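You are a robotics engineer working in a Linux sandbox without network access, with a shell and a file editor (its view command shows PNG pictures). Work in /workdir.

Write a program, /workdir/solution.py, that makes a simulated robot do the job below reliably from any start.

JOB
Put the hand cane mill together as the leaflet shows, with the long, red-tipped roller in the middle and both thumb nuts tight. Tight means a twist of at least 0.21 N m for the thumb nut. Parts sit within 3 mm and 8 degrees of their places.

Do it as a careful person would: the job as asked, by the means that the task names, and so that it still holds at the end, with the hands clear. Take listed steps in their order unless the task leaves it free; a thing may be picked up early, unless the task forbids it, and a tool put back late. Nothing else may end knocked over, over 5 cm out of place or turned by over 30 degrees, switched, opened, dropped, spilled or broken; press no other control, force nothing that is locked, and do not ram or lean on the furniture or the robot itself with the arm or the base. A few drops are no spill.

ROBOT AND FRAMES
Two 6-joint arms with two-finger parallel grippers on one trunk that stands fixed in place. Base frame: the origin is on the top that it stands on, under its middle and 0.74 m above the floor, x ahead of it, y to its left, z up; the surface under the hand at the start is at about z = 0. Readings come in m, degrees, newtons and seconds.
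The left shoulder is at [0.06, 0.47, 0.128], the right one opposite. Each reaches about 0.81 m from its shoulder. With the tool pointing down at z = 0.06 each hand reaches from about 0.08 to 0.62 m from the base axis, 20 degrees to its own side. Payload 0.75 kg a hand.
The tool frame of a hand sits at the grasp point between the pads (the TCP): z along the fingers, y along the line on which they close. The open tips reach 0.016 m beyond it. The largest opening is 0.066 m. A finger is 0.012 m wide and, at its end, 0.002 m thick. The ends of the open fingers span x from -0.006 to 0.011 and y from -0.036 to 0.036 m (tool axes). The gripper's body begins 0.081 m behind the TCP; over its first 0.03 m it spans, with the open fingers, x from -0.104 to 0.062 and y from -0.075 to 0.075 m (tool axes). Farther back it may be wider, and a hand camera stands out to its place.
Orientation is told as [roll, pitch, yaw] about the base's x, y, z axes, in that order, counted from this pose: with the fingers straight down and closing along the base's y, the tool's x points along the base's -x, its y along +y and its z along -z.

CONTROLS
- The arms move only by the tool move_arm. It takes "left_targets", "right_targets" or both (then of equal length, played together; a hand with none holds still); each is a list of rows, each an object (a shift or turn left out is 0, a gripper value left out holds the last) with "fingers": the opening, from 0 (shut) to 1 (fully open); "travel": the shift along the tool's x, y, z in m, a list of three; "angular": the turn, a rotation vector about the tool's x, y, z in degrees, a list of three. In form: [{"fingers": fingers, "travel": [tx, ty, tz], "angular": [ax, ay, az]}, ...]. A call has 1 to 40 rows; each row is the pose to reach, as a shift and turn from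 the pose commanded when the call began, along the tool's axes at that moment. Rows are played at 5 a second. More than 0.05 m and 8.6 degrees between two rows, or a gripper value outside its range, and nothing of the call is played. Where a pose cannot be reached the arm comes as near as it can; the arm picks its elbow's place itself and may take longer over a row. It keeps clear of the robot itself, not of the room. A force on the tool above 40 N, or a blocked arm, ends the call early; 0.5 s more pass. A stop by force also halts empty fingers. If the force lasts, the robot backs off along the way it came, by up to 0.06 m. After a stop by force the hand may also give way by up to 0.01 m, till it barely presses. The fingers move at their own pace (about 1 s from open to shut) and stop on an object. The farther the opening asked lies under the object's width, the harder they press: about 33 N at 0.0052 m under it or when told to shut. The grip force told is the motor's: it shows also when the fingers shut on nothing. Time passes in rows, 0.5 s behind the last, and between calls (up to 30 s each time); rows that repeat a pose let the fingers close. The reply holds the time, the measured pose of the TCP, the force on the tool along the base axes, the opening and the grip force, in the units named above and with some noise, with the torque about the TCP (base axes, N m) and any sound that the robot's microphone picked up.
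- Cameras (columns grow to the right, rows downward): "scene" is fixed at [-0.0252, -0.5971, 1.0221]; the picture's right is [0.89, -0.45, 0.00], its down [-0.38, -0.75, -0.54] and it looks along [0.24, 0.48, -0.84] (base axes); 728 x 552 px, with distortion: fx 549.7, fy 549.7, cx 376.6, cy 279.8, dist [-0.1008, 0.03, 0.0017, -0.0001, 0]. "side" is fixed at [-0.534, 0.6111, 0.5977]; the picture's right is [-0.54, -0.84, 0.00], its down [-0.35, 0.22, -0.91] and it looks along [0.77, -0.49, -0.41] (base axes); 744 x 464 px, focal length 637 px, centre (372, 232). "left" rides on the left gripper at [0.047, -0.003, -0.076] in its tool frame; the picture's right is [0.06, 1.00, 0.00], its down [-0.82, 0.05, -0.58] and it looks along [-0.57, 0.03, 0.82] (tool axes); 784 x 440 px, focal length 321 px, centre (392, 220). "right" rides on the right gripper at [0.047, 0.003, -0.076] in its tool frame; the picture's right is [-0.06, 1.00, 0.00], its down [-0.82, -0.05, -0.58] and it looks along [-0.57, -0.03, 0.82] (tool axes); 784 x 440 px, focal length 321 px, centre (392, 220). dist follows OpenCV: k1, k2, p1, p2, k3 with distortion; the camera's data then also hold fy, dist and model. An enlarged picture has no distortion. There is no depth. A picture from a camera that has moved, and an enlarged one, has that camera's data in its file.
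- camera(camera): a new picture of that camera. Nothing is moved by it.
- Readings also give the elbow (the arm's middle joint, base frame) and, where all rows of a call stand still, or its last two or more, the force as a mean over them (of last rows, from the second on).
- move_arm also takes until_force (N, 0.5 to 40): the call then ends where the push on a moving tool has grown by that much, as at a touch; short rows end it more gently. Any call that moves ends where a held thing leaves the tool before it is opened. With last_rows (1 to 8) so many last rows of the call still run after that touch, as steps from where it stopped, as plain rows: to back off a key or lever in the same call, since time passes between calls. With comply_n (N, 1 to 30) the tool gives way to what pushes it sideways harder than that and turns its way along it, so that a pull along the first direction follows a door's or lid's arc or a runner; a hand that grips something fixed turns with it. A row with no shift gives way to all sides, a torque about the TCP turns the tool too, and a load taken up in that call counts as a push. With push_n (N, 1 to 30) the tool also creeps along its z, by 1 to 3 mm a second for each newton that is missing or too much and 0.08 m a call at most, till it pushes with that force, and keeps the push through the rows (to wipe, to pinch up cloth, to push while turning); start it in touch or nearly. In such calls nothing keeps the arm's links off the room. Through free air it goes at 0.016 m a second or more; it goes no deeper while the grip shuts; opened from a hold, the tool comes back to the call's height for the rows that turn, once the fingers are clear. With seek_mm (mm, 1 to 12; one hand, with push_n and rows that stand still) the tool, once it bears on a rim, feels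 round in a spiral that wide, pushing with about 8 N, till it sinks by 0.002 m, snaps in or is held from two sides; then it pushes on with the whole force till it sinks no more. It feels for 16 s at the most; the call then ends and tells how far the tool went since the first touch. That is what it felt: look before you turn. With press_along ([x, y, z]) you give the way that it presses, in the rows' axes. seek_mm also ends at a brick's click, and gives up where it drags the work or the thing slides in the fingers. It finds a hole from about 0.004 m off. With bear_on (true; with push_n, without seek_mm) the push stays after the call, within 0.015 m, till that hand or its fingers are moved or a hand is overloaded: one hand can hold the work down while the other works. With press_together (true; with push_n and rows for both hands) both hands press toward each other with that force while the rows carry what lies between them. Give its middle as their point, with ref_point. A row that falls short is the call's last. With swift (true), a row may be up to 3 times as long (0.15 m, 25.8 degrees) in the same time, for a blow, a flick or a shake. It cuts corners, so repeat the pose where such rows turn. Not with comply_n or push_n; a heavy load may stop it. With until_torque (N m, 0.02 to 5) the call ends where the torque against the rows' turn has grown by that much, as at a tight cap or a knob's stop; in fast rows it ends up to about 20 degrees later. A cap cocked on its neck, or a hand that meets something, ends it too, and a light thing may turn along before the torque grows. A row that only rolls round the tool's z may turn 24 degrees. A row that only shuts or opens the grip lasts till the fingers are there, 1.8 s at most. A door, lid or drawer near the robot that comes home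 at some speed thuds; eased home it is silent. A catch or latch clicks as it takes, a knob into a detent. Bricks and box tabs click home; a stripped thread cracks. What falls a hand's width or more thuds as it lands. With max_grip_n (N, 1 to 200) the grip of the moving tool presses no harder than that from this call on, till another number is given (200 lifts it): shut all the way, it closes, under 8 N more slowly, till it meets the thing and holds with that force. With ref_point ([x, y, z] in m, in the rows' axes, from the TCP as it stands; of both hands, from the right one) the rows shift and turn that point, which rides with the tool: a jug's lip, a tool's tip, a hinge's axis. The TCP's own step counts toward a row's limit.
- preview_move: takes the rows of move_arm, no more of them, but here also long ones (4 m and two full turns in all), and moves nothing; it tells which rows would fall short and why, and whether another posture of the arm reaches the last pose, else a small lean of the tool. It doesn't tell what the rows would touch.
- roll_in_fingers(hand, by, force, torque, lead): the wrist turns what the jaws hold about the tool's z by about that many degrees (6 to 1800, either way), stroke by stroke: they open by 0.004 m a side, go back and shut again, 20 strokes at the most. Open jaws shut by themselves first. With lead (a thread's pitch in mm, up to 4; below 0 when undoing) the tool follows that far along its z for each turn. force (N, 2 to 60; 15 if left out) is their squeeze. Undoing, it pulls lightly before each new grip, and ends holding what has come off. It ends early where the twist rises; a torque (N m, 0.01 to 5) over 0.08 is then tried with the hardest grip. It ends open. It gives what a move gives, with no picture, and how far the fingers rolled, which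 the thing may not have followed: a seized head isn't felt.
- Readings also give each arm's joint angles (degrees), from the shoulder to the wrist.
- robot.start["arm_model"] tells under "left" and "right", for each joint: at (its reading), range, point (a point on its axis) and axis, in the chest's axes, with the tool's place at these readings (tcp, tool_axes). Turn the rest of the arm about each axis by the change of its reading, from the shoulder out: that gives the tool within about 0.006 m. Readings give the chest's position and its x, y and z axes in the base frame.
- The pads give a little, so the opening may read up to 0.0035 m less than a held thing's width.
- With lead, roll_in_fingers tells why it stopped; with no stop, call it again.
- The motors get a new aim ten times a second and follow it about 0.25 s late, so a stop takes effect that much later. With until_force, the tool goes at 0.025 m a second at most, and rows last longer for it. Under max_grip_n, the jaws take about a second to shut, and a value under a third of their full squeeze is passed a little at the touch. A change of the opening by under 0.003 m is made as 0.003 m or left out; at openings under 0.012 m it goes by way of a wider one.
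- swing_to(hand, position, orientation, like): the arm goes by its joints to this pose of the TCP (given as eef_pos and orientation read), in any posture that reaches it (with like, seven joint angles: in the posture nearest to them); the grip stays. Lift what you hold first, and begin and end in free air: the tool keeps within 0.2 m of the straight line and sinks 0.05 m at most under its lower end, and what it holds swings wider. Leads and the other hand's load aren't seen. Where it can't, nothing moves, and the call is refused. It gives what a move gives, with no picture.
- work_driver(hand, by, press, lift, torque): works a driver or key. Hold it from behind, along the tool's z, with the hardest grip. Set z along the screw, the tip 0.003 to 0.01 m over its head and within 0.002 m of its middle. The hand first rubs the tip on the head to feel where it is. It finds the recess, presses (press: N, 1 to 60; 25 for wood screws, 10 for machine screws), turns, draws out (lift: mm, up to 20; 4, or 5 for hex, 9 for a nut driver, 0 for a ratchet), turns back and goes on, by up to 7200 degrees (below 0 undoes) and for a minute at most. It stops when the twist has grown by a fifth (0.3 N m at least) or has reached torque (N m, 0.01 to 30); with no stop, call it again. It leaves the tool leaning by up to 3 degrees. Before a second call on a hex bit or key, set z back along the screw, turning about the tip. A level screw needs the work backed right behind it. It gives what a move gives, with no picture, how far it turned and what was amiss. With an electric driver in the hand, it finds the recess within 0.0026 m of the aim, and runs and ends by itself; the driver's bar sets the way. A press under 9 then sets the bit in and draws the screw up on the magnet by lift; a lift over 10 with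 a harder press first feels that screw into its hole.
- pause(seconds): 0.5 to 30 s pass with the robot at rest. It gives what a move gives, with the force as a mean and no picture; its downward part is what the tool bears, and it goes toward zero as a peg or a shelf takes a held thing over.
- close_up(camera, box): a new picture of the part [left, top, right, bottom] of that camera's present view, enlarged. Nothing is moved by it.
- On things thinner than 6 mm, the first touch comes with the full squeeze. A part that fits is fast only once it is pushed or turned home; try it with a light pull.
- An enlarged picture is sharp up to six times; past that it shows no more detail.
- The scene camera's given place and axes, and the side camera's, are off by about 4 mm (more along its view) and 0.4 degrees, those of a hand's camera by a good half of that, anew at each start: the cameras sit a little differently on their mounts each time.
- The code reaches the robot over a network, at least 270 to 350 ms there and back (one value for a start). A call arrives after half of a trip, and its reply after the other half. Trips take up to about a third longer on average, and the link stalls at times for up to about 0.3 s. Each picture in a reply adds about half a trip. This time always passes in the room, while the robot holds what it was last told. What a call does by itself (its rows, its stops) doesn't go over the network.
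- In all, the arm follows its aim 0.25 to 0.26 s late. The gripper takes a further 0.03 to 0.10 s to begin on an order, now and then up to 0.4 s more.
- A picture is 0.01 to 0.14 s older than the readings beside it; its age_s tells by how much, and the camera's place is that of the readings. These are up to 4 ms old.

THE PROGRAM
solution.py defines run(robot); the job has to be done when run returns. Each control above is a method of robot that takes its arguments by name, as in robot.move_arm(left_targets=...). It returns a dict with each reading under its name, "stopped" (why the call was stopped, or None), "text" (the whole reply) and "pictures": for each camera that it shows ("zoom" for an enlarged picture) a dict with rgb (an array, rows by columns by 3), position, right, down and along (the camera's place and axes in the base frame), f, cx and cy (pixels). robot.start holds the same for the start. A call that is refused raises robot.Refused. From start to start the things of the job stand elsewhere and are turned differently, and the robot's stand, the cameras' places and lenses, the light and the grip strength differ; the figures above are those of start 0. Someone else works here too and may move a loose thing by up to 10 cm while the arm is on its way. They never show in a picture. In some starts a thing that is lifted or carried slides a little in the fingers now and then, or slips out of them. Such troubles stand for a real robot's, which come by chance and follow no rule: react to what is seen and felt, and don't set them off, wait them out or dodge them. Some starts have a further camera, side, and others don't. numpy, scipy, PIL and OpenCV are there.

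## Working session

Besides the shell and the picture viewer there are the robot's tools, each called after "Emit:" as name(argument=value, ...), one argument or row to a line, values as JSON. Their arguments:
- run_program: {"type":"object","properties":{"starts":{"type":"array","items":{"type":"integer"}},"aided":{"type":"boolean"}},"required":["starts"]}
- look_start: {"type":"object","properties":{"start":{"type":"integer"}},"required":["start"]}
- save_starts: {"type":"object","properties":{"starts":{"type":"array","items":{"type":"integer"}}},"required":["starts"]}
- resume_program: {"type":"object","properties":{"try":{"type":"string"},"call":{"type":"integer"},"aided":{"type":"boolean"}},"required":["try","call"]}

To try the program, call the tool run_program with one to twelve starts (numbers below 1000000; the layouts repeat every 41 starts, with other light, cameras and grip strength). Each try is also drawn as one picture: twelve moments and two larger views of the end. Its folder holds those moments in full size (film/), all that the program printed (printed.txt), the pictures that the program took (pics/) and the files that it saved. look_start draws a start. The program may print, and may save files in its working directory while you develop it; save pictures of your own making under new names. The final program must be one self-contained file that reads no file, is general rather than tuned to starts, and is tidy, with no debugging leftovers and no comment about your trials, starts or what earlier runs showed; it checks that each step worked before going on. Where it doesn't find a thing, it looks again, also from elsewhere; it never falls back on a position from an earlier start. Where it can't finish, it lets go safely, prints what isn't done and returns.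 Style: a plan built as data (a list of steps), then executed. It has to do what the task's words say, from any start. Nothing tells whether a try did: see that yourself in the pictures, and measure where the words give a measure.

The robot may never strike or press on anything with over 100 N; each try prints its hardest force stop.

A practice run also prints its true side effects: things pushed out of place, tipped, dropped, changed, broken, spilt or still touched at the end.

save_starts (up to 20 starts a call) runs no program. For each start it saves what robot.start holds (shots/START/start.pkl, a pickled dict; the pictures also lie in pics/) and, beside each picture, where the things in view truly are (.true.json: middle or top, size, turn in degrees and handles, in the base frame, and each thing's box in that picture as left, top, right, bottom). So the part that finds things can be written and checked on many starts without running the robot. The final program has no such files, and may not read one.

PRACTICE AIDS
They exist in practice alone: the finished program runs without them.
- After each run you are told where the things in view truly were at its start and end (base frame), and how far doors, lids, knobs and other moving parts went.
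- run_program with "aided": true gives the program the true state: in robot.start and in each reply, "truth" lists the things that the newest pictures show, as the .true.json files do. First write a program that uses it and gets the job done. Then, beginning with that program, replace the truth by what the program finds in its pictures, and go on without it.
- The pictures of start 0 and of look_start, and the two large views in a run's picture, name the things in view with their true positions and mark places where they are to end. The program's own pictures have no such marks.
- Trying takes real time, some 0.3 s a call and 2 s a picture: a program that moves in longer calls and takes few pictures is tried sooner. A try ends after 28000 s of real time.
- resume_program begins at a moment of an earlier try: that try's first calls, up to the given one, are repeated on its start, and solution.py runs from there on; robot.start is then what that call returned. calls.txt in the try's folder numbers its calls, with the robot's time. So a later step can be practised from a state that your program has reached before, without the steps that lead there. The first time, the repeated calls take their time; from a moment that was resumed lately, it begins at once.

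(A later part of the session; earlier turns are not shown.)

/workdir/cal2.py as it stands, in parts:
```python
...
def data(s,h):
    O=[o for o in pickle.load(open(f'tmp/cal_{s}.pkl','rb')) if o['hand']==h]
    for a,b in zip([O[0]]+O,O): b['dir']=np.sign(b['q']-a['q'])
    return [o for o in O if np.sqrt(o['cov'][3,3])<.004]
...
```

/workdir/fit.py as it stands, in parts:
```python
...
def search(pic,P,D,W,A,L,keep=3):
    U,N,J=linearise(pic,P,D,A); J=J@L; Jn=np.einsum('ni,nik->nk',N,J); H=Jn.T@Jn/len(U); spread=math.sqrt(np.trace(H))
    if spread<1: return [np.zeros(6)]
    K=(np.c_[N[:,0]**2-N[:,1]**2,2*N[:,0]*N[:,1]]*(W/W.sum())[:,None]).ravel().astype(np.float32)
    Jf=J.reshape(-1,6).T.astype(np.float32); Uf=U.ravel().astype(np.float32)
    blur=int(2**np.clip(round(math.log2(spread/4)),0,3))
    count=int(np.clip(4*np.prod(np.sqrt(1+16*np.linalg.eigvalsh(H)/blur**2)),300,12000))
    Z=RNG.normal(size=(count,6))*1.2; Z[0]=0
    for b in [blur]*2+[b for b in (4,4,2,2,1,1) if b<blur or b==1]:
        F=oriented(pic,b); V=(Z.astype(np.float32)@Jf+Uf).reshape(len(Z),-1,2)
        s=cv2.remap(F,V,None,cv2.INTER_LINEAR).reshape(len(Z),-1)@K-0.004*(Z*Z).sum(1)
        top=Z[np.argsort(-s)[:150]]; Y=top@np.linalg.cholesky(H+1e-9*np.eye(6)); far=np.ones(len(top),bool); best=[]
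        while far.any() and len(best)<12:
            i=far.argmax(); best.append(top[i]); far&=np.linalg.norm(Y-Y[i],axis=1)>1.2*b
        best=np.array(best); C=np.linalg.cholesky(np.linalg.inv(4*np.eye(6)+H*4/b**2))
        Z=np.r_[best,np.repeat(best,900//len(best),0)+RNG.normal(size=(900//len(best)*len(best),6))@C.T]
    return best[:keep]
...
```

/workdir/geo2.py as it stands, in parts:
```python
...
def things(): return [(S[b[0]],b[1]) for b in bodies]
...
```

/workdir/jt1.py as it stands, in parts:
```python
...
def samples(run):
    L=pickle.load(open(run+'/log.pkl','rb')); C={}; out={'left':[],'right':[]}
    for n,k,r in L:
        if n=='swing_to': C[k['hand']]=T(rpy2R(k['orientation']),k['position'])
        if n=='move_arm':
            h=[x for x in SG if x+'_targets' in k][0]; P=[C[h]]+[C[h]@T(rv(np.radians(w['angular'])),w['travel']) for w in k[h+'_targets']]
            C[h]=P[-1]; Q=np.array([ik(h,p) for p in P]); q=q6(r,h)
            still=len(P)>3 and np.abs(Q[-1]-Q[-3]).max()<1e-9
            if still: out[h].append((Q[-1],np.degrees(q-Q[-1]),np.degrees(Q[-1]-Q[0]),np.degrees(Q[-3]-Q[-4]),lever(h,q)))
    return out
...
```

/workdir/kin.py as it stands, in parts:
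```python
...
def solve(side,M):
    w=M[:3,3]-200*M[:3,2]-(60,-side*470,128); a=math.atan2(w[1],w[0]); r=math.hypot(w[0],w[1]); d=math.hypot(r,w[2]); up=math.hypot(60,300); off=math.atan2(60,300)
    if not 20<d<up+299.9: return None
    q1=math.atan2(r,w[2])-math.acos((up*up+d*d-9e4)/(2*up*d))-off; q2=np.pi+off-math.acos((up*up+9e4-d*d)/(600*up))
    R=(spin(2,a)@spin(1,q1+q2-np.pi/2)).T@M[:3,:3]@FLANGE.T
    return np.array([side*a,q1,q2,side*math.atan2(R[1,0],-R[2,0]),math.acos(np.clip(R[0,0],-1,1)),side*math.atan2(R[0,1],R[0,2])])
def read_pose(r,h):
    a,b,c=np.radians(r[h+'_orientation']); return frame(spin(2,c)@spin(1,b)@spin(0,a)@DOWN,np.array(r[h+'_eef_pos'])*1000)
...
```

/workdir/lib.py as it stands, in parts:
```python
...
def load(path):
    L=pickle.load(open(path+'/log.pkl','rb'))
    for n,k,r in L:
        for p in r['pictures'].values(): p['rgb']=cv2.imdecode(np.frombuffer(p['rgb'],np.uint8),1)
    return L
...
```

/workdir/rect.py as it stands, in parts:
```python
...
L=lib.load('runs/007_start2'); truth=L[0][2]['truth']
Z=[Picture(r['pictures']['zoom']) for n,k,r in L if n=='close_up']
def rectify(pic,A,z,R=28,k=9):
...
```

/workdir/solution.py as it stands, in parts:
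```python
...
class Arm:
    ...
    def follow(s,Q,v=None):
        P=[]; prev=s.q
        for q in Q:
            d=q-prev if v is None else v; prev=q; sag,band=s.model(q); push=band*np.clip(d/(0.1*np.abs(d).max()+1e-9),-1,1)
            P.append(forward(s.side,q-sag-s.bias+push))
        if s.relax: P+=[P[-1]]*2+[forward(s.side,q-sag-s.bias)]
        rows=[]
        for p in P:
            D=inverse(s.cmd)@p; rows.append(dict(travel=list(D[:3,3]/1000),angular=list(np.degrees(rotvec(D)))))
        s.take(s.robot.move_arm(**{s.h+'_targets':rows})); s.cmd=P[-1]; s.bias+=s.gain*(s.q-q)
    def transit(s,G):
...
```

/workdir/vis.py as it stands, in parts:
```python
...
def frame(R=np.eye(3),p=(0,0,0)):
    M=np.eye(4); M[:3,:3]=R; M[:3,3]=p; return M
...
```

View /workdir/tmp/m.png

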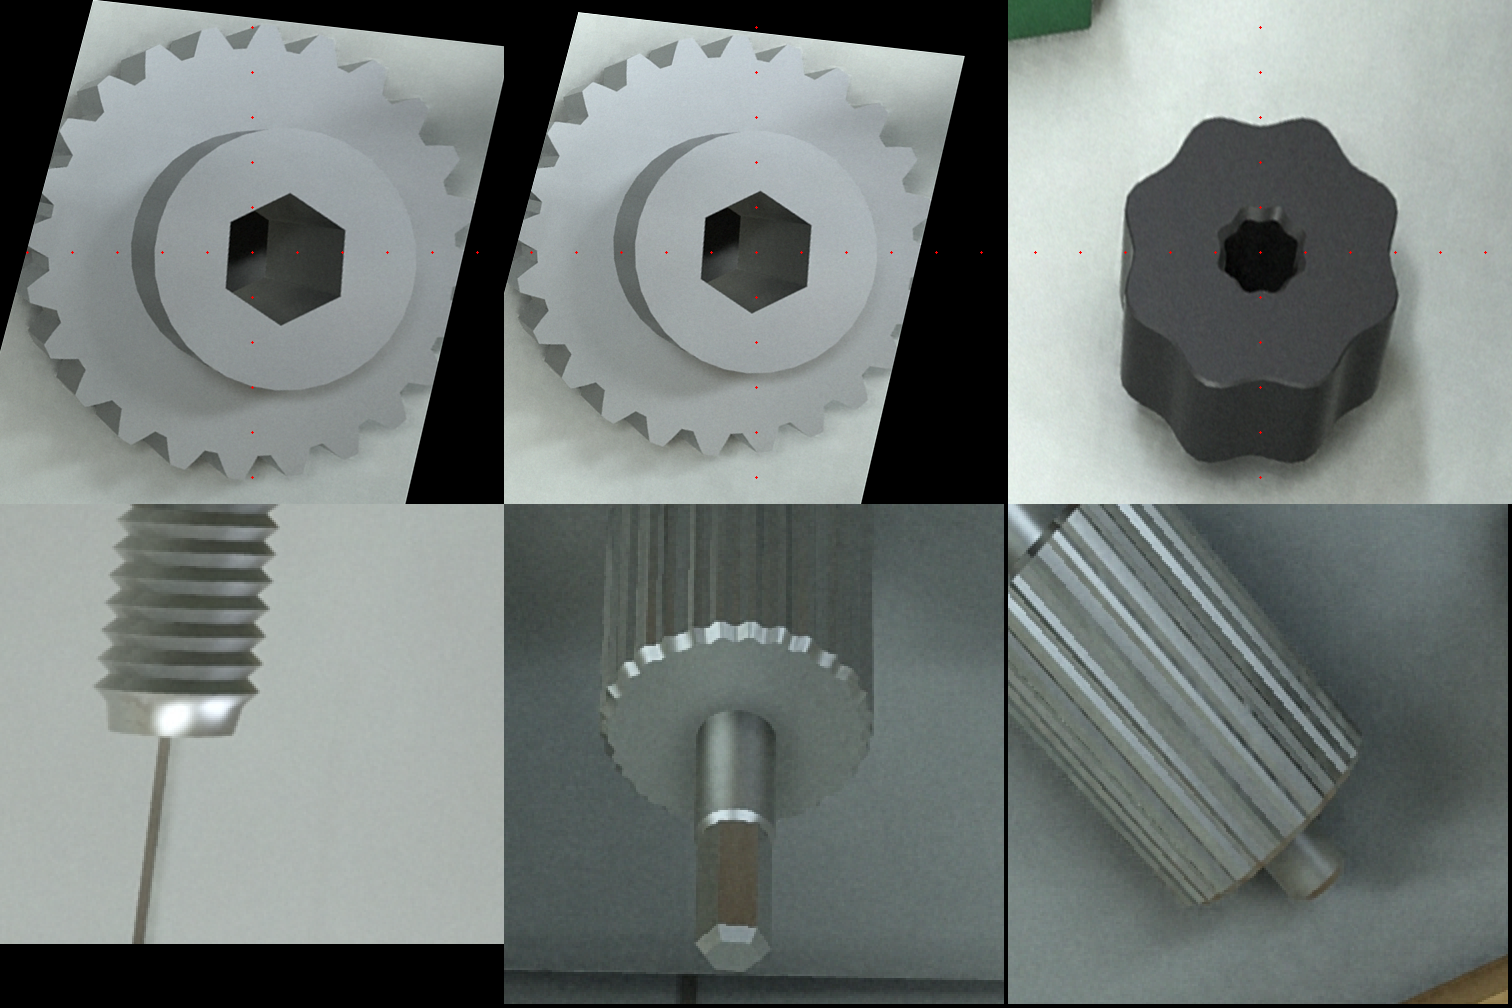

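```bash
cd /workdir && python3 - <<'E'
import pickle
L=pickle.load(open('runs/012_start3/log.pkl','rb')); print({t['name']:(t['size'],t.get('foot_top_z')) for t in L[0][2]['truth']})
print(L[0][2]['pictures']['left'].keys(), L[0][2]['pictures']['left']['position'],L[0][2]['pictures']['left']['right'])
E
mkdir -p src && cat > src/1_frames.py <<'E'
"""Puts the hand cane mill together.

The parts are found by matching edge models to the pictures.  The same matches calibrate the
arms, whose readings are off by degrees.  The job is the list PLAN; each of its steps picks a
part up (handing it on by way of the table where one grip will not do), fits it and checks it.

Lengths are in mm and angles in degrees.  A pose is a 4 x 4 matrix; a twist is a small change of
pose, a shift followed by a rotation vector in radians.
"""
import functools
import itertools
import math
from dataclasses import dataclass

import cv2
import numpy as np
from scipy.linalg import block_diag
from scipy.spatial import ConvexHull
from scipy.spatial.transform import Rotation

X, Y, Z = 0, 1, 2
RANDOM = np.random.default_rng(0)


class Trouble(Exception):
    """Something went otherwise than planned; the step may be tried again."""


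# ---------------------------------------------------------------- poses

def shift(x=0, y=0, z=0):
    offset = np.stack(np.broadcast_arrays(x, y, z), -1)
    pose = np.tile(np.eye(4), offset.shape[:-1] + (1, 1))
    pose[..., :3, 3] = offset
    return pose


def spin(axis, degrees):
    angle = np.radians(degrees)
    pose = np.tile(np.eye(4), np.shape(angle) + (1, 1))
    i, j = (axis + 1) % 3, (axis + 2) % 3
    pose[..., i, i] = pose[..., j, j] = np.cos(angle)
    pose[..., j, i], pose[..., i, j] = np.sin(angle), -np.sin(angle)
    return pose


inverse = np.linalg.inv
IDENTITY = np.eye(4)
DOWNWARD = spin(Y, 180)


def apply(pose, points):
    return np.asarray(points) @ np.swapaxes(pose[..., :3, :3], -1, -2) + pose[..., None, :3, 3]


def nudge(pose, twist):
    moved = pose.copy()
    moved[:3, :3] = cv2.Rodrigues(np.asarray(twist[3:], float))[0] @ pose[:3, :3]
    moved[:3, 3] += twist[:3]
    return moved


def twist_from(start, end):
    turn = Rotation.from_matrix(end[:3, :3] @ start[:3, :3].T)
    return np.r_[end[:3, 3] - start[:3, 3], turn.as_rotvec()]


def spread(mm, degrees):
    """Standard deviations of a twist."""
    return np.r_[np.broadcast_to(mm, 3), np.radians(np.broadcast_to(degrees, 3))]


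def lean(pose, axis=Z):
    """Angle between an axis of the pose and the vertical."""
    return np.degrees(np.arccos(np.clip(pose[..., Z, axis], -1, 1)))


def distance(a, b):
    return np.linalg.norm(np.subtract(a, b), axis=-1)
E
cat > src/2_shapes.py <<'E'
# ---------------------------------------------------------------- shapes

EDGE_STEP = 0.75


def circle(radius, count, at=(0, 0), phase=0):
    angle = np.radians(phase + np.arange(count) * 360 / count)
    return np.c_[np.cos(angle), np.sin(angle)] * np.reshape(radius, (-1, 1)) + at


def rectangle(x0, x1, y0, y1):
    return np.array([[x0, y0], [x1, y0], [x1, y1], [x0, y1]], float)


class Shape:
    """The edges that a thing shows in pictures, and the convex solids that it fills."""

    def __init__(self):
        self.marks = np.zeros((0, 7))   # point, direction and weight of each bit of edge
        self.walls = []                 # upright cylinders, whose outline depends on the view
        self.solids = []

    def line(self, a, b, weight=1):
        self.marks = np.r_[self.marks, self.stroke(a, b, weight)]
        return self

    @staticmethod
    def stroke(a, b, weight):
        along = np.subtract(b, a)
        length = np.linalg.norm(along)
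        count = max(1, round(length / EDGE_STEP))
        points = a + np.outer((np.arange(count) + 0.5) / count, along)
        return np.c_[points, np.tile([*along / length, weight], (count, 1))]

    def loop(self, corners, z, weight=1):
        for a, b in zip(corners, np.roll(corners, -1, 0)):
            self.line([*a, z], [*b, z], weight)
        return self

    def ring(self, radius, z, at=(0, 0), weight=1):
        return self.loop(circle(radius, round(2 * np.pi * radius / EDGE_STEP), at), z, weight)

    def hull(self, points):
        self.solids.append(ConvexHull(points))
        return self

    def prism(self, corners, z0, z1):
        return self.hull([[*corner, z] for corner in corners for z in (z0, z1)])

    def drum(self, radius, z0, z1, at=(0, 0), weight=1):
        if weight:
            self.walls.append((np.array(at), radius, z0, z1, weight))
        return self.prism(circle(radius, 16, at), z0, z1)

    def edges(self, eye):
        marks = [self.marks]
        for at, radius, z0, z1, weight in self.walls:
            x, y = eye[:2] - at
            if math.hypot(x, y) > 1.15 * radius:
                for side in (1, -1):
                    angle = math.atan2(y, x) + side * math.acos(radius / math.hypot(x, y))
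                    foot = at + radius * np.array([math.cos(angle), math.sin(angle)])
                    marks.append(self.stroke([*foot, z0], [*foot, z1], weight))
        return np.concatenate(marks)

    @functools.cached_property
    def planes(self):
        return [np.unique(solid.equations.round(6), axis=0) for solid in self.solids]

    @functools.cached_property
    def corners(self):
        return np.concatenate([solid.points for solid in self.solids])

    @functools.cached_property
    def middle(self):
        return (self.corners.min(0) + self.corners.max(0)) / 2

    @functools.cached_property
    def radius(self):
        return distance(self.corners, self.middle).max()

    @functools.cache
    def skin(self, spacing):
        """Points all over the surface."""
        points = []
        for solid in self.solids:
            for a, b, c in solid.points[solid.simplices]:
                count = int(2 * max(distance(a, b), distance(a, c)) / spacing) + 2
                u, v = np.mgrid[0:1:count * 1j, 0:1:count * 1j].reshape(2, -1, 1)
                points.append((a + u * (b - a) + v * (c - a))[(u + v)[:, 0] < 1.001])
        points = np.concatenate(points)
        chosen = np.unique(np.round(points / spacing), axis=0, return_index=True)[1]
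        return np.r_[self.corners, points[chosen]]


def pierce(planes, origins, directions):
    """Where rays enter and leave a convex solid; they miss it if they leave first."""
    outside = origins @ planes[:, :3].T + planes[:, 3] + 0.05
    rate = directions @ planes[:, :3].T
    rate = np.where(np.abs(rate) < 1e-9, 1e-9, rate)
    crossing = -outside / rate
    return (np.where(rate < 0, crossing, -np.inf).max(-1),
            np.where(rate > 0, crossing, np.inf).min(-1))


PITCH, STUD_Y, STUD_TOP = 49.5, 105, 139.3
BEARING_TOP, ROLLER_SEAT, TUBE_SEAT, PLATE_SEAT, PLATE_TOP = 36, 21, 30, 109, 121
BUSH_SEAT, GEAR_SEAT, CRANK_SEAT = 109, 127, 149
SHORT_ROLLER, LONG_ROLLER = 128.5, 149


def add_flange(shape, top, at=(0, 0)):
    shape.ring(15, top, at).ring(8.65, top, at).ring(7.3, top - 1.3, at, 0.5)
    return shape.ring(15, top - 6, at, 0.5).drum(15, top - 6, top - 1.4, at)


def base_shape():
    shape = Shape()
    for y in (-PITCH, 0, PITCH):
        add_flange(shape, BEARING_TOP, (0, y)).ring(21, 30, (0, y), 0.7).drum(21, 16, 30, (0, y), 0.5)
    for side in (-1, 1):
        stud = (0, side * STUD_Y)
        shape.ring(15, 29.8, stud, 0.7).drum(15, 16, 29.8, stud, 0.5).ring(3.15, STUD_TOP, stud)
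        shape.drum(4, 30, 119, stud).drum(4, 119, STUD_TOP - 1, stud, 0).ring(4.65, 10.6, (0, side * 147.2))
        tab = [[x, side * y, 7.7] for x, y in ((-11.7, 137), (-11.7, 156.8), (11.7, 156.8), (11.7, 137))]
        for a, b in zip(tab, tab[1:]):
            shape.line(a, b, 0.3)
        shape.prism(rectangle(-11.7, 11.7, side * 134, side * 156.8), 0, 7.7)
        shape.prism(rectangle(-54.5, 54.5, side * 129.5, side * 134.5), 0, 26.4)
        shape.prism(rectangle(side * 49.5, side * 54.5, -134.5, 134.5), 0, 26.4)
    tray = rectangle(-54.5, 54.5, -134.5, 134.5)
    shape.loop(tray, 26.4, 0.3).loop(tray, 1, 0.2).loop(rectangle(-49.5, 49.5, -129.5, 129.5), 26.4, 0.2)
    return shape.prism(tray, 0, 16).prism(rectangle(-74, -48, -16, 16), 8, 27)


def roller_shape(length):
    shape = Shape().drum(7, 0, 15).ring(7, 1, weight=0.5)
    shape.drum(23.85, 16.3, 83.5).ring(23.4, 16.3).ring(22.8, 84.3)
    shape.drum(7, 84, 104.5).ring(7, 84.3, weight=0.5).ring(7, 105, weight=0.5)
    hexagon = circle(6.5, 6, phase=30)
    shape.loop(circle(4.85, 6, phase=30), length, 2).loop(hexagon, length - 1.5, 2)
    for corner in hexagon:
        shape.line([*corner, 106], [*corner, length - 1.5])
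    return shape.prism(hexagon, 104, length - 1.5)


def tube_shape():
    shape = Shape().drum(10, 1.2, 77.8)
    for z, inward in ((0, 1), (79, -1)):
        shape.ring(10, z).ring(5.7, z).ring(4.45, z + inward, weight=0.5)
    return shape


def plate_shape():
    shape, outline = Shape(), rectangle(-125, 125, -25, 25)
    for z in (0, 12):
        shape.loop(outline, z, 0.6)
        for x, radius in ((-STUD_Y, 4.8), (-PITCH, 10.85), (0, 10.85), (PITCH, 10.85), (STUD_Y, 4.8)):
            shape.ring(radius, z, (x, 0), 1.5)
    return shape.prism(outline, 0, 12)


def nut_shape():
    shape, lobes = Shape(), np.cos(np.arange(64) * np.pi / 4)
    for z in (0, 17):
        shape.loop(circle(15 - 0.9 * lobes, 64), z).ring(4.6, z, weight=0.4)
    return shape.drum(14.1, 0, 17, weight=0).prism(circle(15.9, 8, phase=22.5), 3, 14)


def bush_shape():
    shape = add_flange(Shape(), 18).drum(10, 1.4, 12)
    return shape.ring(10, 0.7, weight=0.7).ring(8.5, 0, weight=0.7).ring(10, 12, weight=0.5)


def gear_shape():
    teeth = np.stack([circle(radius, 24, phase=phase) for radius, phase in
                      ((22.8, -5.2), (25.1, -1.9), (25.1, 1.9), (22.8, 5.2))], 1).reshape(-1, 2)
    shape, bore = Shape(), circle(6.8, 6, phase=30)
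    shape.loop(teeth, 12, 0.5).loop(teeth, 0, 0.3).loop(bore, 22, 3).loop(bore, 0, 3)
    shape.ring(13.45, 22).ring(13.45, 12, weight=0.5).drum(13.45, 12, 22)
    return shape.drum(23.5, 0, 12, weight=0)


def crank_shape():
    shape, knob = Shape(), (105, 0)
    shape.ring(15, 18).ring(15, 0, weight=0.5).drum(15, 0, 18).loop(circle(6.9, 6, phase=30), 18)
    shape.ring(12.85, 15.5, knob).ring(12.85, 0, knob, 0.5).drum(12.85, 0, 15.5, knob)
    shape.drum(11.4, 26, 61, knob).drum(9, 15.5, 73, knob, 0)
    for y in (-8.5, 8.5):
        shape.line([15, y, 14.3], [92, y, 14.3]).line([15, y, 2.2], [92, y, 2.2], 0.5)
    return shape.prism(rectangle(10, 95, -8.5, 8.5), 2.2, 14.3)


def block_shape():
    outline = rectangle(-165, 165, -35, 35)
    shape = Shape().loop(outline, 21.7).loop(outline, 0, 0.3).prism(outline, 0, 21.7)
    return shape.drum(4, 21, 40, (90, 0), 0).drum(4, 21, 40, (140, 0), 0)


def leaflet_shape():
    board = [[-210, -96, 1], [210, -96, 1], [210, 62, 265], [-210, 62, 265]]
    shape = Shape().hull(board + [[x, 96, 0] for x in (-210, 210)])
    for a, b in zip(board, board[1:] + board[:1]):
        shape.line(a, b)
    return shape


def finger_shape():
    """In the tool's axes, with its pad at y = 0."""
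    outline = ((6.5, 0, 16), (6.5, 2.5, 16), (29, 0, -45), (29, 24, -48), (24, 0, -81), (24, 29, -70))
    return Shape().hull([[side * x, y, z] for side in (1, -1) for x, y, z in outline])


def palm_shape():
    shape = Shape().prism(rectangle(-28, 28, -76, 76), -104, -78)
    shape.prism(rectangle(33, 63, -12, 12), -100, -68)
    return shape.prism(rectangle(-105, -25, -24, 24), -160, -96).drum(38, -230, -104, weight=0)


def stand_shape():
    """The robot's trunk and the feet of its arms, in the base frame."""
    shape = Shape().hull([[*corner, z] for z, x in ((0, 0), (130, 0), (700, -150))
                          for corner in circle(50, 12, (x, 0))])
    for y in (-470, 470):
        shape.drum(112, 0, 14, (60, y), 0).drum(78, 0, 170, (60, y), 0)
        shape.prism(rectangle(-160, 0, y - 75, y + 75), 0, 65)
    return shape


FINGER, PALM, STAND = finger_shape(), palm_shape(), stand_shape()


def finger_poses(gap):
    return [turn @ shift(y=gap / 2) for turn in (IDENTITY, spin(Z, 180))]


@functools.cache
def hand_skin(gap, spacing):
    fingers = [apply(pose, FINGER.skin(spacing * 0.7)) for pose in finger_poses(gap)]
    return np.concatenate(fingers + [PALM.skin(spacing * 1.5)])


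# ---------------------------------------------------------------- kinds of things

@dataclass(frozen=True, eq=False)
class Grip:
    pose: np.ndarray    # of the tool, in the part's frame
    width: float
    cost: float


def grips(point, width, depth, angles, turns=(0,), cost=0):
    """Pinches of a point, `depth` short of the fingertips, from several angles off the z axis."""
    return [Grip(shift(*point) @ spin(Z, turn) @ spin(Y, angle) @ DOWNWARD @ shift(z=depth - 16), width, cost)
            for turn in turns for angle in sorted({*angles, *(-a for a in angles)})]


@dataclass(frozen=True, eq=False)
class Kind:
    name: str
    shape: Shape
    rests: tuple = (IDENTITY,)  # the ways in which it can lie on the table, upright first
    grips: tuple = ()
    turns: int = 1              # it fits in so many evenly spaced turns about its z axis
    looks: int = 1              # it looks the same in so many
    easy_tilt: float = 20       # a tilt of the tool that is as bad as one more handing on


def resting(shape, *angles):
    """Poses of a shape on the table, leaning by these angles, its middle over the origin."""
    poses = []
    for angle in angles:
        pose = spin(Y, angle) @ shift(*-shape.middle)
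        poses.append(shift(z=-apply(pose, shape.corners)[:, Z].min()) @ pose)
    return tuple(poses)


SLIGHT, MODERATE, STEEP = (0, 7, 14, 21), (0, 7, 14, 21, 29, 37, 45), (45, 60, 75, 90, 105, 120, 135)
ALL_ROUND = MODERATE + STEEP + (150, 165, 179)


def roller_kind(name, length):
    shape = roller_shape(length)
    holds = grips((0, 0, 98), 14, 8, MODERATE) + grips((0, 0, 53), 48, 12, STEEP, cost=0.3)
    return Kind(name, shape, (IDENTITY, *resting(shape, 90)), holds, 24, 6, 30)


def part_kind(name, shape, leans, *details):
    return Kind(name, shape, (IDENTITY, *resting(shape, *leans)), *details)


BASE = Kind('base', base_shape(), looks=2)
BLOCK = Kind('draining block', block_shape(), looks=2)
LEAFLET = Kind('leaflet', leaflet_shape())
SHORT, LONG = roller_kind('short roller', SHORT_ROLLER), roller_kind('long roller', LONG_ROLLER)
TUBE = part_kind('spacer tube', tube_shape(), (90,),
                 grips((0, 0, 64), 20, 8, MODERATE) + grips((0, 0, 42), 20, 6, STEEP, cost=0.3), 24, 0, 30)
PLATE = part_kind('bridge plate', plate_shape(), (), grips((0, 0, 7.5), 50, 5, MODERATE), 2, 2, 25)
NUT = part_kind('thumb nut', nut_shape(), (90, 180), grips((0, 0, 9), 30, 5, ALL_ROUND, (0,)), 8, 8)
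BUSH = part_kind('bronze bush', bush_shape(), (69, 180), grips((0, 0, 14.5), 30, 4.5, ALL_ROUND), 24, 0)
GEAR = part_kind('gear', gear_shape(), (90, 180),
                 grips((0, 0, 18), 27, 3.5, SLIGHT, (0, 15, 30, 45))
                 + grips((0, 0, 8), 50, 4, ALL_ROUND[3:], (0, 30), cost=0.3), 6, 6)
CRANK = part_kind('crank', crank_shape(), (), grips((38, 0, 9), 17, 5.5, MODERATE, (0, 180)), 1, 1, 30)
E
cat > src/3_vision.py <<'E'
# ---------------------------------------------------------------- matching shapes to pictures

class Picture:
    """A picture without distortion, and the edges in it."""

    def __init__(self, data):
        self.rgb, self.focal = data['rgb'], data['f']
        self.centre = np.array([data['cx'], data['cy']]) - 0.5
        self.size = np.array(self.rgb.shape[1::-1])
        u, _, v = np.linalg.svd(np.column_stack([data['right'], data['down'], data['along']]))
        self.read_pose = shift(*np.multiply(data['position'], 1000))
        self.read_pose[:3, :3] = u @ v
        if data.get('dist') is not None:
            matrix = np.array([[self.focal, 0, self.centre[0]],
                               [0, data.get('fy', self.focal), self.centre[1]], [0, 0, 1]])
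            self.rgb = cv2.undistort(self.rgb, matrix, np.array(data['dist']))
        level = cv2.GaussianBlur(20 * np.sqrt(self.rgb.astype(np.float32) + 8), (0, 0), 1)
        self.slope_x = cv2.Scharr(level, -1, 1, 0, scale=1 / 32)
        self.slope_y = cv2.Scharr(level, -1, 0, 1, scale=1 / 32)
        xx, yy, xy = (cv2.transform(a * b, np.ones((1, 3))) for a, b in (
            (self.slope_x, self.slope_x), (self.slope_y, self.slope_y), (self.slope_x, self.slope_y)))
        self.noise = max(0.5, math.sqrt(np.median((xx + yy)[::4, ::4])))
        self.fields = {1: np.dstack([xx - yy, 2 * xy]) / (xx + yy + 9 * self.noise ** 2)[..., None]}

    def pixels(self, points):
        """Where points, given in the camera's frame, appear."""
        return self.centre + self.focal * points[..., :2] / np.maximum(points[..., 2:], 1e-3)

    def shows(self, points, border=3):
        pixels = self.pixels(points)
        return (points[..., Z] > 20) & ((pixels > border) & (pixels < self.size - 1 - border)).all(-1)

    def field(self, blur):
        """Edge directions as vectors at twice their angle, smeared over `blur` pixels."""
        if blur not in self.fields:
            smeared = cv2.GaussianBlur(self.fields[1], (0, 0), 0.9 * blur) * (0.6 * blur)
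            self.fields[blur] = smeared / np.sqrt(1 + smeared[..., :1] ** 2 + smeared[..., 1:] ** 2)
        return self.fields[blur]

    def snap(self, pixels, normals, reach):
        """How far along each normal the likeliest edge lies, and how clear it is."""
        steps = np.arange(-int(2 * reach + 2), int(2 * reach + 2) + 0.1, 0.5)
        tangents = normals[:, ::-1] * (1, -1)
        probes = pixels[:, None] + steps[:, None] * normals[:, None]
        x, y = (sum(sample(slope, probes + aside * tangents[:, None]) for aside in (-1.5, 0, 1.5)) / 3
                for slope in (self.slope_x, self.slope_y))
        across, along = (np.linalg.norm(x * way[:, :1, None] + y * way[:, 1:, None], axis=2)
                         for way in (normals, tangents))
        inner = across[:, 1:-1]
        strength = np.maximum(inner - 1.5 * along[:, 1:-1] - 0.3 * self.noise, 0)
        clarity = (inner >= across[:, :-2]) * (inner > across[:, 2:]) * strength / (strength + 2 * self.noise)
        row, best = np.arange(len(pixels)), np.argmax(clarity * np.exp(-0.5 * (steps[1:-1] / reach) ** 2), 1)
        a, b, c = (across[row, best + i] for i in range(3))
        return steps[best + 1] + 0.25 * np.clip((a - c) / np.minimum(a - 2 * b + c, -1e-6), -1, 1), clarity[row, best]


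def sample(image, pixels):
    return cv2.remap(image, np.ascontiguousarray(pixels, np.float32), None, cv2.INTER_LINEAR)


def doubled(normals):
    x, y = normals[..., 0], normals[..., 1]
    return np.stack([x * x - y * y, 2 * x * y], -1)


def hidden(points, things):
    """Which points lie behind one of the (shape, pose) pairs; all is in the camera's frame."""
    lengths = np.linalg.norm(points, axis=1)
    covered = np.zeros(len(points), bool)
    for shape, pose in things:
        middle = apply(pose, shape.middle)[0]
        near = np.flatnonzero(~covered & (middle @ middle - (points @ middle / lengths) ** 2 < shape.radius ** 2))
        if len(near):
            back = inverse(pose)
            rays = points[near] @ back[:3, :3].T
            for planes in shape.planes:
                enter, leave = pierce(planes, back[:3, 3], rays)
                covered[near] |= (np.minimum(leave, 1) - np.maximum(enter, 0)) * lengths[near] > 0.3
    return covered


class Outline:
    """The edges of a shape that should show in a picture, if it has about the given pose."""

    def __init__(self, picture, shape, pose, blockers, count):
        marks = shape.edges(inverse(pose)[:3, 3])
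        points = apply(pose, marks[:, :3])
        ends = apply(pose, marks[:, :3] + EDGE_STEP * marks[:, 3:6])
        lengths = distance(picture.pixels(points), picture.pixels(ends)) * picture.shows(points)
        self.spacing = max(2.5, lengths.sum() / count / 2)
        tally = np.floor(np.cumsum(np.minimum(lengths / self.spacing, 1)) + 1e-6)
        chosen = np.flatnonzero(np.diff(tally, prepend=0) > 0)
        self.marks = marks[chosen[~hidden(points[chosen], [(shape, pose), *blockers])]]
        self.picture, self.weights = picture, self.marks[:, 6]
        self.length = self.weights.sum() * self.spacing

    def project(self, pose):
        """Pixels and normals of the edges, and how the pixels move with a twist of the pose."""
        points = apply(pose, self.marks[:, :3])
        pixels = self.picture.pixels(points)
        tangents = self.picture.pixels(points + 0.01 * self.marks[:, 3:6] @ pose[:3, :3].T) - pixels
        normals = tangents[:, ::-1] * (-1, 1) / (np.linalg.norm(tangents, axis=1, keepdims=True) + 1e-12)
        rates = np.concatenate([np.tile(np.eye(2), (len(points), 1, 1)),
                                -points[:, :2, None] / points[:, 2:, None]], 2)
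        rates *= self.picture.focal / points[:, 2:, None]
        return pixels, normals, np.concatenate([rates, np.cross((points - pose[:3, 3])[:, None], rates)], 2)

    def search(self, pose, root):
        """The best few guesses, coarse to fine; a guess g stands for the twist root @ g."""
        pixels, normals, rates = self.project(pose)
        rates = rates @ root
        across = np.einsum('ni,nik->nk', normals, rates)
        metric = across.T @ across / len(pixels) + 1e-9 * np.eye(6)
        if np.trace(metric) < 1:
            return np.zeros((1, 6))
        wanted = (doubled(normals) * self.weights[:, None] / self.weights.sum()).astype(np.float32).ravel()
        rates, pixels = rates.reshape(-1, 6).T.astype(np.float32), pixels.astype(np.float32).ravel()
        coarsest = int(2 ** np.clip(round(math.log2(np.trace(metric) / 16) / 2), 0, 3))
        count = 4 * np.prod(np.sqrt(1 + 16 * np.linalg.eigvalsh(metric) / coarsest ** 2))
        guesses = np.r_[np.zeros((1, 6)), 1.2 * RANDOM.normal(size=(int(np.clip(count, 300, 12000)), 6))]
        for blur in [b for b in (8, 8, 4, 4, 2, 2, 1, 1) if b <= coarsest]:
            probes = (guesses.astype(np.float32) @ rates + pixels).reshape(len(guesses), -1, 2)
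            scores = sample(self.picture.field(blur), probes).reshape(len(guesses), -1) @ wanted
            leaders = guesses[np.argsort(ODDNESS * (guesses ** 2).sum(1) - scores)[:150]]
            best = leaders[thinned(leaders @ np.linalg.cholesky(metric), 1.2 * blur, 12)]
            jitter = np.linalg.cholesky(inverse(4 * np.eye(6) + 4 * metric / blur ** 2))
            children = np.repeat(best, 900 // len(best), 0)
            guesses = np.r_[best, children + RANDOM.normal(size=children.shape) @ jitter.T]
        return best[:3]

    def refine(self, pose, root, guess, reaches):
        """Least squares on the nearest edges; gives the guess, its information and its support."""
        coarse = max(1, self.picture.focal / np.median(apply(pose, self.marks[:, :3])[:, Z]) / 6)
        for reach in coarse * np.array(reaches):
            pixels, normals, rates = self.project(nudge(pose, root @ guess))
            rates = np.einsum('ni,nik->nk', normals, rates)
            offsets, clarity = self.picture.snap(pixels, normals, reach)
            found = self.weights * clarity * np.clip(1 - (offsets / reach / 2) ** 2, 0, 1) ** 2
            weighted = rates.T * found * min(1, self.spacing / 5) * (reaches[-1] / reach) ** 2
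            information = weighted @ rates
            guess = guess + np.linalg.solve(root.T @ information @ root + np.eye(6),
                                            root.T @ weighted @ offsets - guess)
        return guess, information, found.sum() / self.weights.sum()


ODDNESS = 0.004     # support that a match forfeits per squared standard deviation


def thinned(points, apart, count):
    """Indices of the first points that keep their distance from all earlier ones."""
    free, chosen = np.ones(len(points), bool), []
    while free.any() and len(chosen) < count:
        chosen.append(free.argmax())
        free &= distance(points, points[chosen[-1]]) > apart
    return chosen


@dataclass
class Match:
    pose: np.ndarray            # in the camera's frame
    information: np.ndarray
    support: float              # share of the expected edges that are there
    surprise: float             # standard deviations from what was expected
    length: float               # pixels of expected edge

    @property
    def merit(self):
        return self.support - ODDNESS * self.surprise ** 2


def match(picture, shape, pose, covariance, blockers):
    """Fits a shape that is expected at a pose in the camera's frame; None if it is out of sight."""
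    root = np.linalg.cholesky(covariance + 1e-10 * np.eye(6))
    outline = Outline(picture, shape, pose, blockers, 160)
    if len(outline.marks) < 12:
        return None
    fits = [outline.refine(pose, root, guess, (1.5, 1, 0.8)) for guess in outline.search(pose, root)]
    guess = max(fits, key=lambda fit: fit[2] - ODDNESS * fit[0] @ fit[0])[0]
    outline = Outline(picture, shape, nudge(pose, root @ guess), blockers, 320)
    if len(outline.marks) < 12:
        return None
    guess, information, support = outline.refine(pose, root, guess, (1.5, 1.2, 1, 0.8, 0.8))
    return Match(nudge(pose, root @ guess), information, support, np.linalg.norm(guess), outline.length)
E
```

```text
{'bronze bush': ([0.03, 0.029, 0.018], [0.0, 0.018]), 'short roller': ([0.048, 0.048, 0.128], [0.0, 0.129]), 'gear': ([0.049, 0.049, 0.022], [0.0, 0.022]), 'long roller': ([0.048, 0.048, 0.15], [0.0, 0.15]), 'spacer tube': ([0.02, 0.02, 0.079], [0.022, 0.101]), 'bridge plate': ([0.25, 0.05, 0.012], [0.0, 0.012]), 'crank': ([0.133, 0.03, 0.073], [0.0, 0.073]), 'thumb nut': ([0.032, 0.032, 0.017], [0.0, 0.017]), 'draining block': ([0.33, 0.07, 0.04], [0.0, 0.04])}
dict_keys(['position', 'right', 'down', 'along', 'f', 'cx', 'cy', 'age_s', 'rgb']) [0.2556 0.2862 0.4271] [-0.0609  0.9982  0.0061]
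```

```bash
cd /workdir && python3 - <<'E'
import pickle
L=pickle.load(open('runs/012_start3/log.pkl','rb'))
for want in ('preview_move','swing_to','move_arm'):
    x=[(k,r) for n,k,r in L if n==want][1]; print(want,[k for k in x[1]][:6],x[1]['text'][:330],'\n')
import glob
for f in glob.glob('runs/00[3-9]*/log.pkl'):
    seen=0
    for n,k,r in pickle.load(open(f,'rb')):
        if ('reach' in r.get('text','') and n=='move_arm') or r.get('stopped'):
            seen+=1
            if seen<2: print(f,r['stopped'],r['text'][:400],'\n')
E
```

```text
preview_move ['stopped', 'text', 'every row is in reach', 'truth', 'pictures'] every row is in reach 

swing_to ['stopped', 'text', 't', 'left_eef_pos', 'left_orientation', 'left_contact_force'] t: 2.6
left_eef_pos: [0.3044, 0.2888, 0.2516]
left_orientation: [1.0, 1.3, 0.1]
left_contact_force: [10.0, -8.3, 5.2]
left_wrist_torque: [0.22, 0.2, 0.02]
left_finger_gap: 0.066
left_gripper_force: 0.1
left_joint angles: [36.6, -9.2, 0.0, 95.9, 0.0, 95.1, 36.6]
left_elbow: [0.068, 0.4639, 0.4343]
right_eef_pos: [0.2895, -0.0408, 

move_arm ['stopped', 'text', 't', 'left_eef_pos', 'left_orientation', 'left_contact_force'] t: 10.4
left_eef_pos: [0.3327, 0.5988, 0.2424]
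left_orientation: [-0.2, 1.7, 19.8]
left_contact_force: [8.6, 3.2, 3.7]
left_wrist_torque: [-0.01, 0.21, 0.04]
left_finger_gap: 0.066
left_gripper_force: 0.1
left_joint angles: [-25.3, -9.8, 0.0, 98.2, 0.0, 93.3, -5.6]
left_elbow: [0.067, 0.4729, 0.434]
right_eef_pos: [0.3649, -0.56 

runs/007_start2/log.pkl None t: 26.7
left_eef_pos: [0.1209, 0.2009, 0.2361]
left_orientation: [-0.3, 0.8, -1.5]
left_contact_force: [-1.3, 9.9, -7.8]
left_wrist_torque: [-0.4, -0.03, -0.01]
left_finger_gap: 0.066
left_gripper_force: 0.0
left_joint angles: [76.6, -15.8, 0.0, 105.2, 0.9, 90.5, 75.0]
left_elbow: [0.0542, 0.4939, 0.4329]
left hand out of reach, approached as far as the arm can: row 12 (row 12: the arm would meet  
```

```bash
cd /workdir && sed -i 's/SHORT_ROLLER, LONG_ROLLER = 128.5, 149/SHORT_ROLLER, LONG_ROLLER = 128.5, 149.5/' src/2_shapes.py && cat > src/4_arms.py <<'E'
# ---------------------------------------------------------------- cameras and arms

class Camera:
    """A fixed camera; `errors` says how far it sits from where it is said to be."""
    doubt = spread(5, 0.5)

    def __init__(self, robot, name):
        self.robot, self.name = robot, name
        self.errors = np.zeros(len(self.doubt))

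    def picture(self, box=None):
        if box is None:
            return Picture(self.robot.camera(camera=self.name)['pictures'][self.name])
        return Picture(self.robot.close_up(camera=self.name, box=[float(v) for v in box])['pictures']['zoom'])

    def view(self, picture, change=0):
        """The pose from which a picture was truly taken."""
        return nudge(picture.read_pose, self.errors + change)

    def view_rates(self, picture):
        view = self.view(picture)
        return np.column_stack([twist_from(view, self.view(picture, change)) / 1e-5
                                for change in 1e-5 * np.eye(len(self.errors))])

    def blockers(self):
        """What always stands in its way, in its own frame."""
        return []

    def correct(self, change):
        self.errors = self.errors + change


UPPER_ARM, CROOK, FOREARM, HAND = math.hypot(60, 300), math.degrees(math.atan2(60, 300)), 300, 200
FULL_GAP = 66
JOINT_LOW, JOINT_HIGH = np.array([-64, -98, 27, -120, 12, -169]), np.array([75.5, 66, 168, 120, 123, 169])
JOINT_EASE = np.array([4, 10, 22, 40, 15, 8])       # so near a limit a posture counts as strained
JOINT_LEVER = np.array([8, 8, 5, 3.5, 3.5, 1.3])    # mm that the hand moves per degree


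class Arm(Camera):
    """An arm and its camera.  Its errors are joint offsets and twists of its foot and its camera."""
    doubt = np.r_[1.2, 0.5, 0.6, 3.5, 1.2, 3.5, spread((4, 4, 1), 0.35), spread(2.5, 0.25)]

    def __init__(self, robot, name):
        super().__init__(robot, name)
        self.side = -1 if name == 'left' else 1
        self.shoulder = shift(60, -470 * self.side, 128)
        self.lag = np.zeros(6)      # what the joints trail by, beyond sag and friction
        self.aim = None             # the commanded pose, to which rows are relative
        self.astray = True          # whether that pose is known only roughly
        self.load = None
        self.note(robot.start)
        self.lens = inverse(self.read_pose) @ Picture(robot.start['pictures'][name]).read_pose

    def links(self, joints):
        """Poses of the elbow, the wrist and the tool, seen from the shoulder."""
        q = np.moveaxis(joints, -1, 0)
        elbow = spin(Z, self.side * q[0]) @ spin(Y, q[1]) @ shift(60, 0, 300) @ spin(Y, q[2] - 90)
        wrist = elbow @ shift(FOREARM) @ spin(X, self.side * q[3]) @ spin(Y, q[4]) @ spin(X, self.side * q[5])
        return elbow, wrist, wrist @ shift(HAND) @ spin(Y, 90)

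    def solve(self, tool):
        """Joints for tool poses seen from the shoulder; not a number where out of reach."""
        x, y, z = np.moveaxis(tool[..., :3, 3] - HAND * tool[..., :3, Z], -1, 0)
        span = np.sqrt(x * x + y * y + z * z)
        with np.errstate(invalid='ignore'):
            rise = np.arccos((UPPER_ARM ** 2 + span ** 2 - FOREARM ** 2) / (2 * UPPER_ARM * span))
            bend = np.arccos((UPPER_ARM ** 2 + FOREARM ** 2 - span ** 2) / (2 * UPPER_ARM * FOREARM))
        waist = np.degrees(np.arctan2(y, x))
        shoulder = np.degrees(np.arctan2(np.hypot(x, y), z) - rise) - CROOK
        elbow = 180 + CROOK - np.degrees(bend)
        rest = spin(Y, 90 - shoulder - elbow) @ spin(Z, -waist) @ tool @ spin(Y, -90)
        return np.stack([self.side * waist, shoulder, elbow,
                         self.side * np.degrees(np.arctan2(rest[..., 1, 0], -rest[..., 2, 0])),
                         np.degrees(np.arccos(np.clip(rest[..., 0, 0], -1, 1))),
                         self.side * np.degrees(np.arctan2(rest[..., 0, 1], rest[..., 0, 2]))], -1)

    @property
    def foot(self):
        return nudge(self.shoulder, self.errors[6:12])

    @property
    def mount(self):
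        return nudge(self.lens, self.errors[12:])

    def pose_at(self, joints):
        """Where the tool truly is when the joints read so."""
        return self.foot @ self.links(joints + self.errors[:6])[-1]

    def joints_for(self, tool):
        return self.solve(inverse(self.foot) @ tool) - self.errors[:6]

    @property
    def pose(self):
        return self.pose_at(self.joints)

    def view(self, picture, change=0):
        errors = self.errors + change
        joints = self.solve(inverse(self.shoulder) @ picture.read_pose @ inverse(self.lens))
        tool = nudge(self.shoulder, errors[6:12]) @ self.links(joints + errors[:6])[-1]
        return tool @ nudge(self.lens, errors[12:])

    def blockers(self):
        tool = inverse(self.mount)
        held = [(self.load.kind.shape, tool @ self.load.in_hand)] if self.load else []
        return [(FINGER, tool @ pose) for pose in finger_poses(self.gap)] + held

    @staticmethod
    def strain(joints):
        """0 for an easy posture, more near the limits and infinite beyond them."""
        slack = np.minimum(joints - JOINT_LOW, JOINT_HIGH - joints) / JOINT_EASE
        return np.where((slack > 0).all(-1), (np.clip(1 - slack, 0, 1) ** 2).sum(-1), np.inf)

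    def note(self, reply):
        roll, pitch, yaw = reply[self.name + '_orientation']
        place = shift(*np.multiply(reply[self.name + '_eef_pos'], 1000))
        self.read_pose = place @ spin(Z, yaw) @ spin(Y, pitch) @ spin(X, roll) @ DOWNWARD
        self.joints = self.solve(inverse(self.shoulder) @ self.read_pose)
        self.gap = 1000 * reply[self.name + '_finger_gap']
        return reply

    def lose_aim(self):
        self.aim, self.astray = self.read_pose, True

    def swing(self, joints):
        """Goes to a posture by the robot's own means, after which the commanded pose is known."""
        aim = self.shoulder @ self.links(joints)[-1]
        angles = Rotation.from_matrix((aim @ DOWNWARD)[:3, :3]).as_euler('xyz', degrees=True)
        reply = self.note(self.robot.swing_to(hand=self.name, position=(aim[:3, 3] / 1000).tolist(),
                                              orientation=angles.tolist(), like=np.insert(joints, 2, 0).tolist()))
        self.aim, self.astray = aim, False
        self.check(reply)

    def check(self, reply):
        if reply['stopped'] or 'out of reach' in reply['text']:
            self.lose_aim()
            raise Trouble(f"{self.name} arm stopped: {reply['stopped'] or 'out of reach'}")

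    def send(self, aims, **settings):
        rows = []
        for aim in aims:
            twist = twist_from(IDENTITY, inverse(self.aim) @ aim)
            rows.append(dict(travel=(twist[:3] / 1000).tolist(), angular=np.degrees(twist[3:]).tolist(), **settings))
        reply = self.note(self.robot.move_arm(**{self.name + '_targets': rows}))
        self.aim = aims[-1]
        self.check(reply)

    def set_gap(self, gap):
        self.send([self.aim] * 2, fingers=float(np.clip(gap / FULL_GAP, 0, 1)))

    def play(self, path, heading, learn=True):
        """Runs through postures, leading each joint by its sag and its friction."""
        sag = 0.0036 * (np.linalg.norm(self.links(path)[1][:, :2, 3], axis=1, keepdims=True) - 80)
        centre = path - self.lag - sag * (0, 1, 0, 0, 0, 0) - (0, 0, 0.45, 0, 0, 0)
        friction = (0.15, 0.55, 0.5, 0.15, 0.15, 0.1) + sag * (0, 0.4, 0, 0, 0, 0)
        way = heading * JOINT_LEVER
        led = centre + friction * np.clip(way / (0.1 * np.abs(way).max() + 1e-9), -1, 1)
        self.send(self.shoulder @ self.links(np.r_[led, led[[-1, -1]], centre[-1:]])[-1])
        if learn:
            self.lag = self.lag + 0.4 * np.clip(self.joints - path[-1], -1.5, 1.5)

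    def travel(self, joints):
        """A smooth move, straight in the joints."""
        start, change = self.joints, joints - self.joints
        poses = self.pose_at(start + np.linspace(0, 1, 9)[:, None] * change)
        steps = np.array([twist_from(a, b) for a, b in zip(poses, poses[1:])])
        rows = 8 * max(np.linalg.norm(steps[:, :3], axis=1).max() / 21,
                       np.degrees(np.linalg.norm(steps[:, 3:], axis=1)).max() / 4.4)
        pieces = int(rows / 33) + 1
        time = np.linspace(0, 1, int(rows / pieces) + 4)[1:, None]
        for piece in range(pieces):
            self.play(start + change * (piece + time * time * (3 - 2 * time)) / pieces, change)

    def glide(self, tool, pace=5, learn=True):
        """A slow move along a straight line, at `pace` mm a row."""
        twist = twist_from(tool, self.pose)
        turn = np.degrees(np.linalg.norm(twist[3:]))
        if turn < 1:
            twist[3:] = 0
        rows = min(36, int(max(np.linalg.norm(twist[:3]) / pace, turn / 2.5)) + 1)
        path = self.joints_for(np.array([nudge(tool, twist * left) for left in np.linspace(1, 0, rows + 1)]))
        if np.isnan(path).any() or np.abs(np.diff(path, axis=0)).max() > 12:
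            raise Trouble(f'{self.name} arm cannot move straight there')
        self.play(path[1:], path[-1] - path[0], learn)
E
cat > src/5_world.py <<'E'
# ---------------------------------------------------------------- what is known

ON_TABLE = spread((3, 3, 0.1), (0.1, 0.1, 3))
IN_HAND = spread((2.5, 1, 3), (1.2, 3, 3))     # in the tool's axes
SEEN = 0.42                                    # support from which a match is believed


class Thing:
    def __init__(self, kind, pose):
        self.kind, self.pose = kind, pose
        self.in_hand = None     # its pose in the tool's frame, while it is held
        self.fitted = False

    def correct(self, change):
        self.pose = nudge(self.pose, change)


class World:
    """A Kalman filter over the errors of arms and cameras and the poses of things."""

    def __init__(self, cameras):
        self.covariance, self.slots, self.things = np.zeros((0, 0)), {}, []
        for camera in cameras:
            self.doubt(camera, camera.doubt)

    def doubt(self, member, deviations):
        """Sets aside how sure the filter was of a camera or thing."""
        if member not in self.slots:
            self.slots[member] = slice(len(self.covariance), len(self.covariance) + len(deviations))
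            self.covariance = block_diag(self.covariance, np.eye(len(deviations)))
        slot = self.slots[member]
        self.covariance[slot], self.covariance[:, slot] = 0, 0
        self.covariance[slot, slot] = np.diag(deviations ** 2)

    def add(self, kind, pose, deviations=ON_TABLE):
        thing = Thing(kind, pose)
        self.things.append(thing)
        self.doubt(thing, deviations)
        return thing

    def of_kind(self, kind):
        return [thing for thing in self.things if thing.kind is kind]

    def solids(self, but=None):
        """The (shape, pose) of all that is not in a hand."""
        return [(STAND, IDENTITY)] + [(thing.kind.shape, thing.pose) for thing in self.things
                                      if thing is not but and thing.in_hand is None]

    def blockers(self, camera, view, but=None):
        back = inverse(view)
        return [(shape, back @ pose) for shape, pose in self.solids(but)] + camera.blockers()

    def expect(self, camera, picture, thing, view_rates):
        """A thing's pose in the camera's frame, its rates of change and its covariance."""
        view = camera.view(picture)
        axes, carry = np.kron(np.eye(2), view[:3, :3].T), np.eye(6)
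        carry[:3, 3:] = np.cross(thing.pose[:3, 3] - view[:3, 3], np.eye(3))
        rates = np.zeros((6, len(self.covariance)))
        rates[:, self.slots[camera]], rates[:, self.slots[thing]] = -axes @ carry @ view_rates, axes
        noise = carry @ np.diag(spread(0.15, 0.04) ** 2) @ carry.T + np.diag(spread(0.1, 0.15) ** 2)
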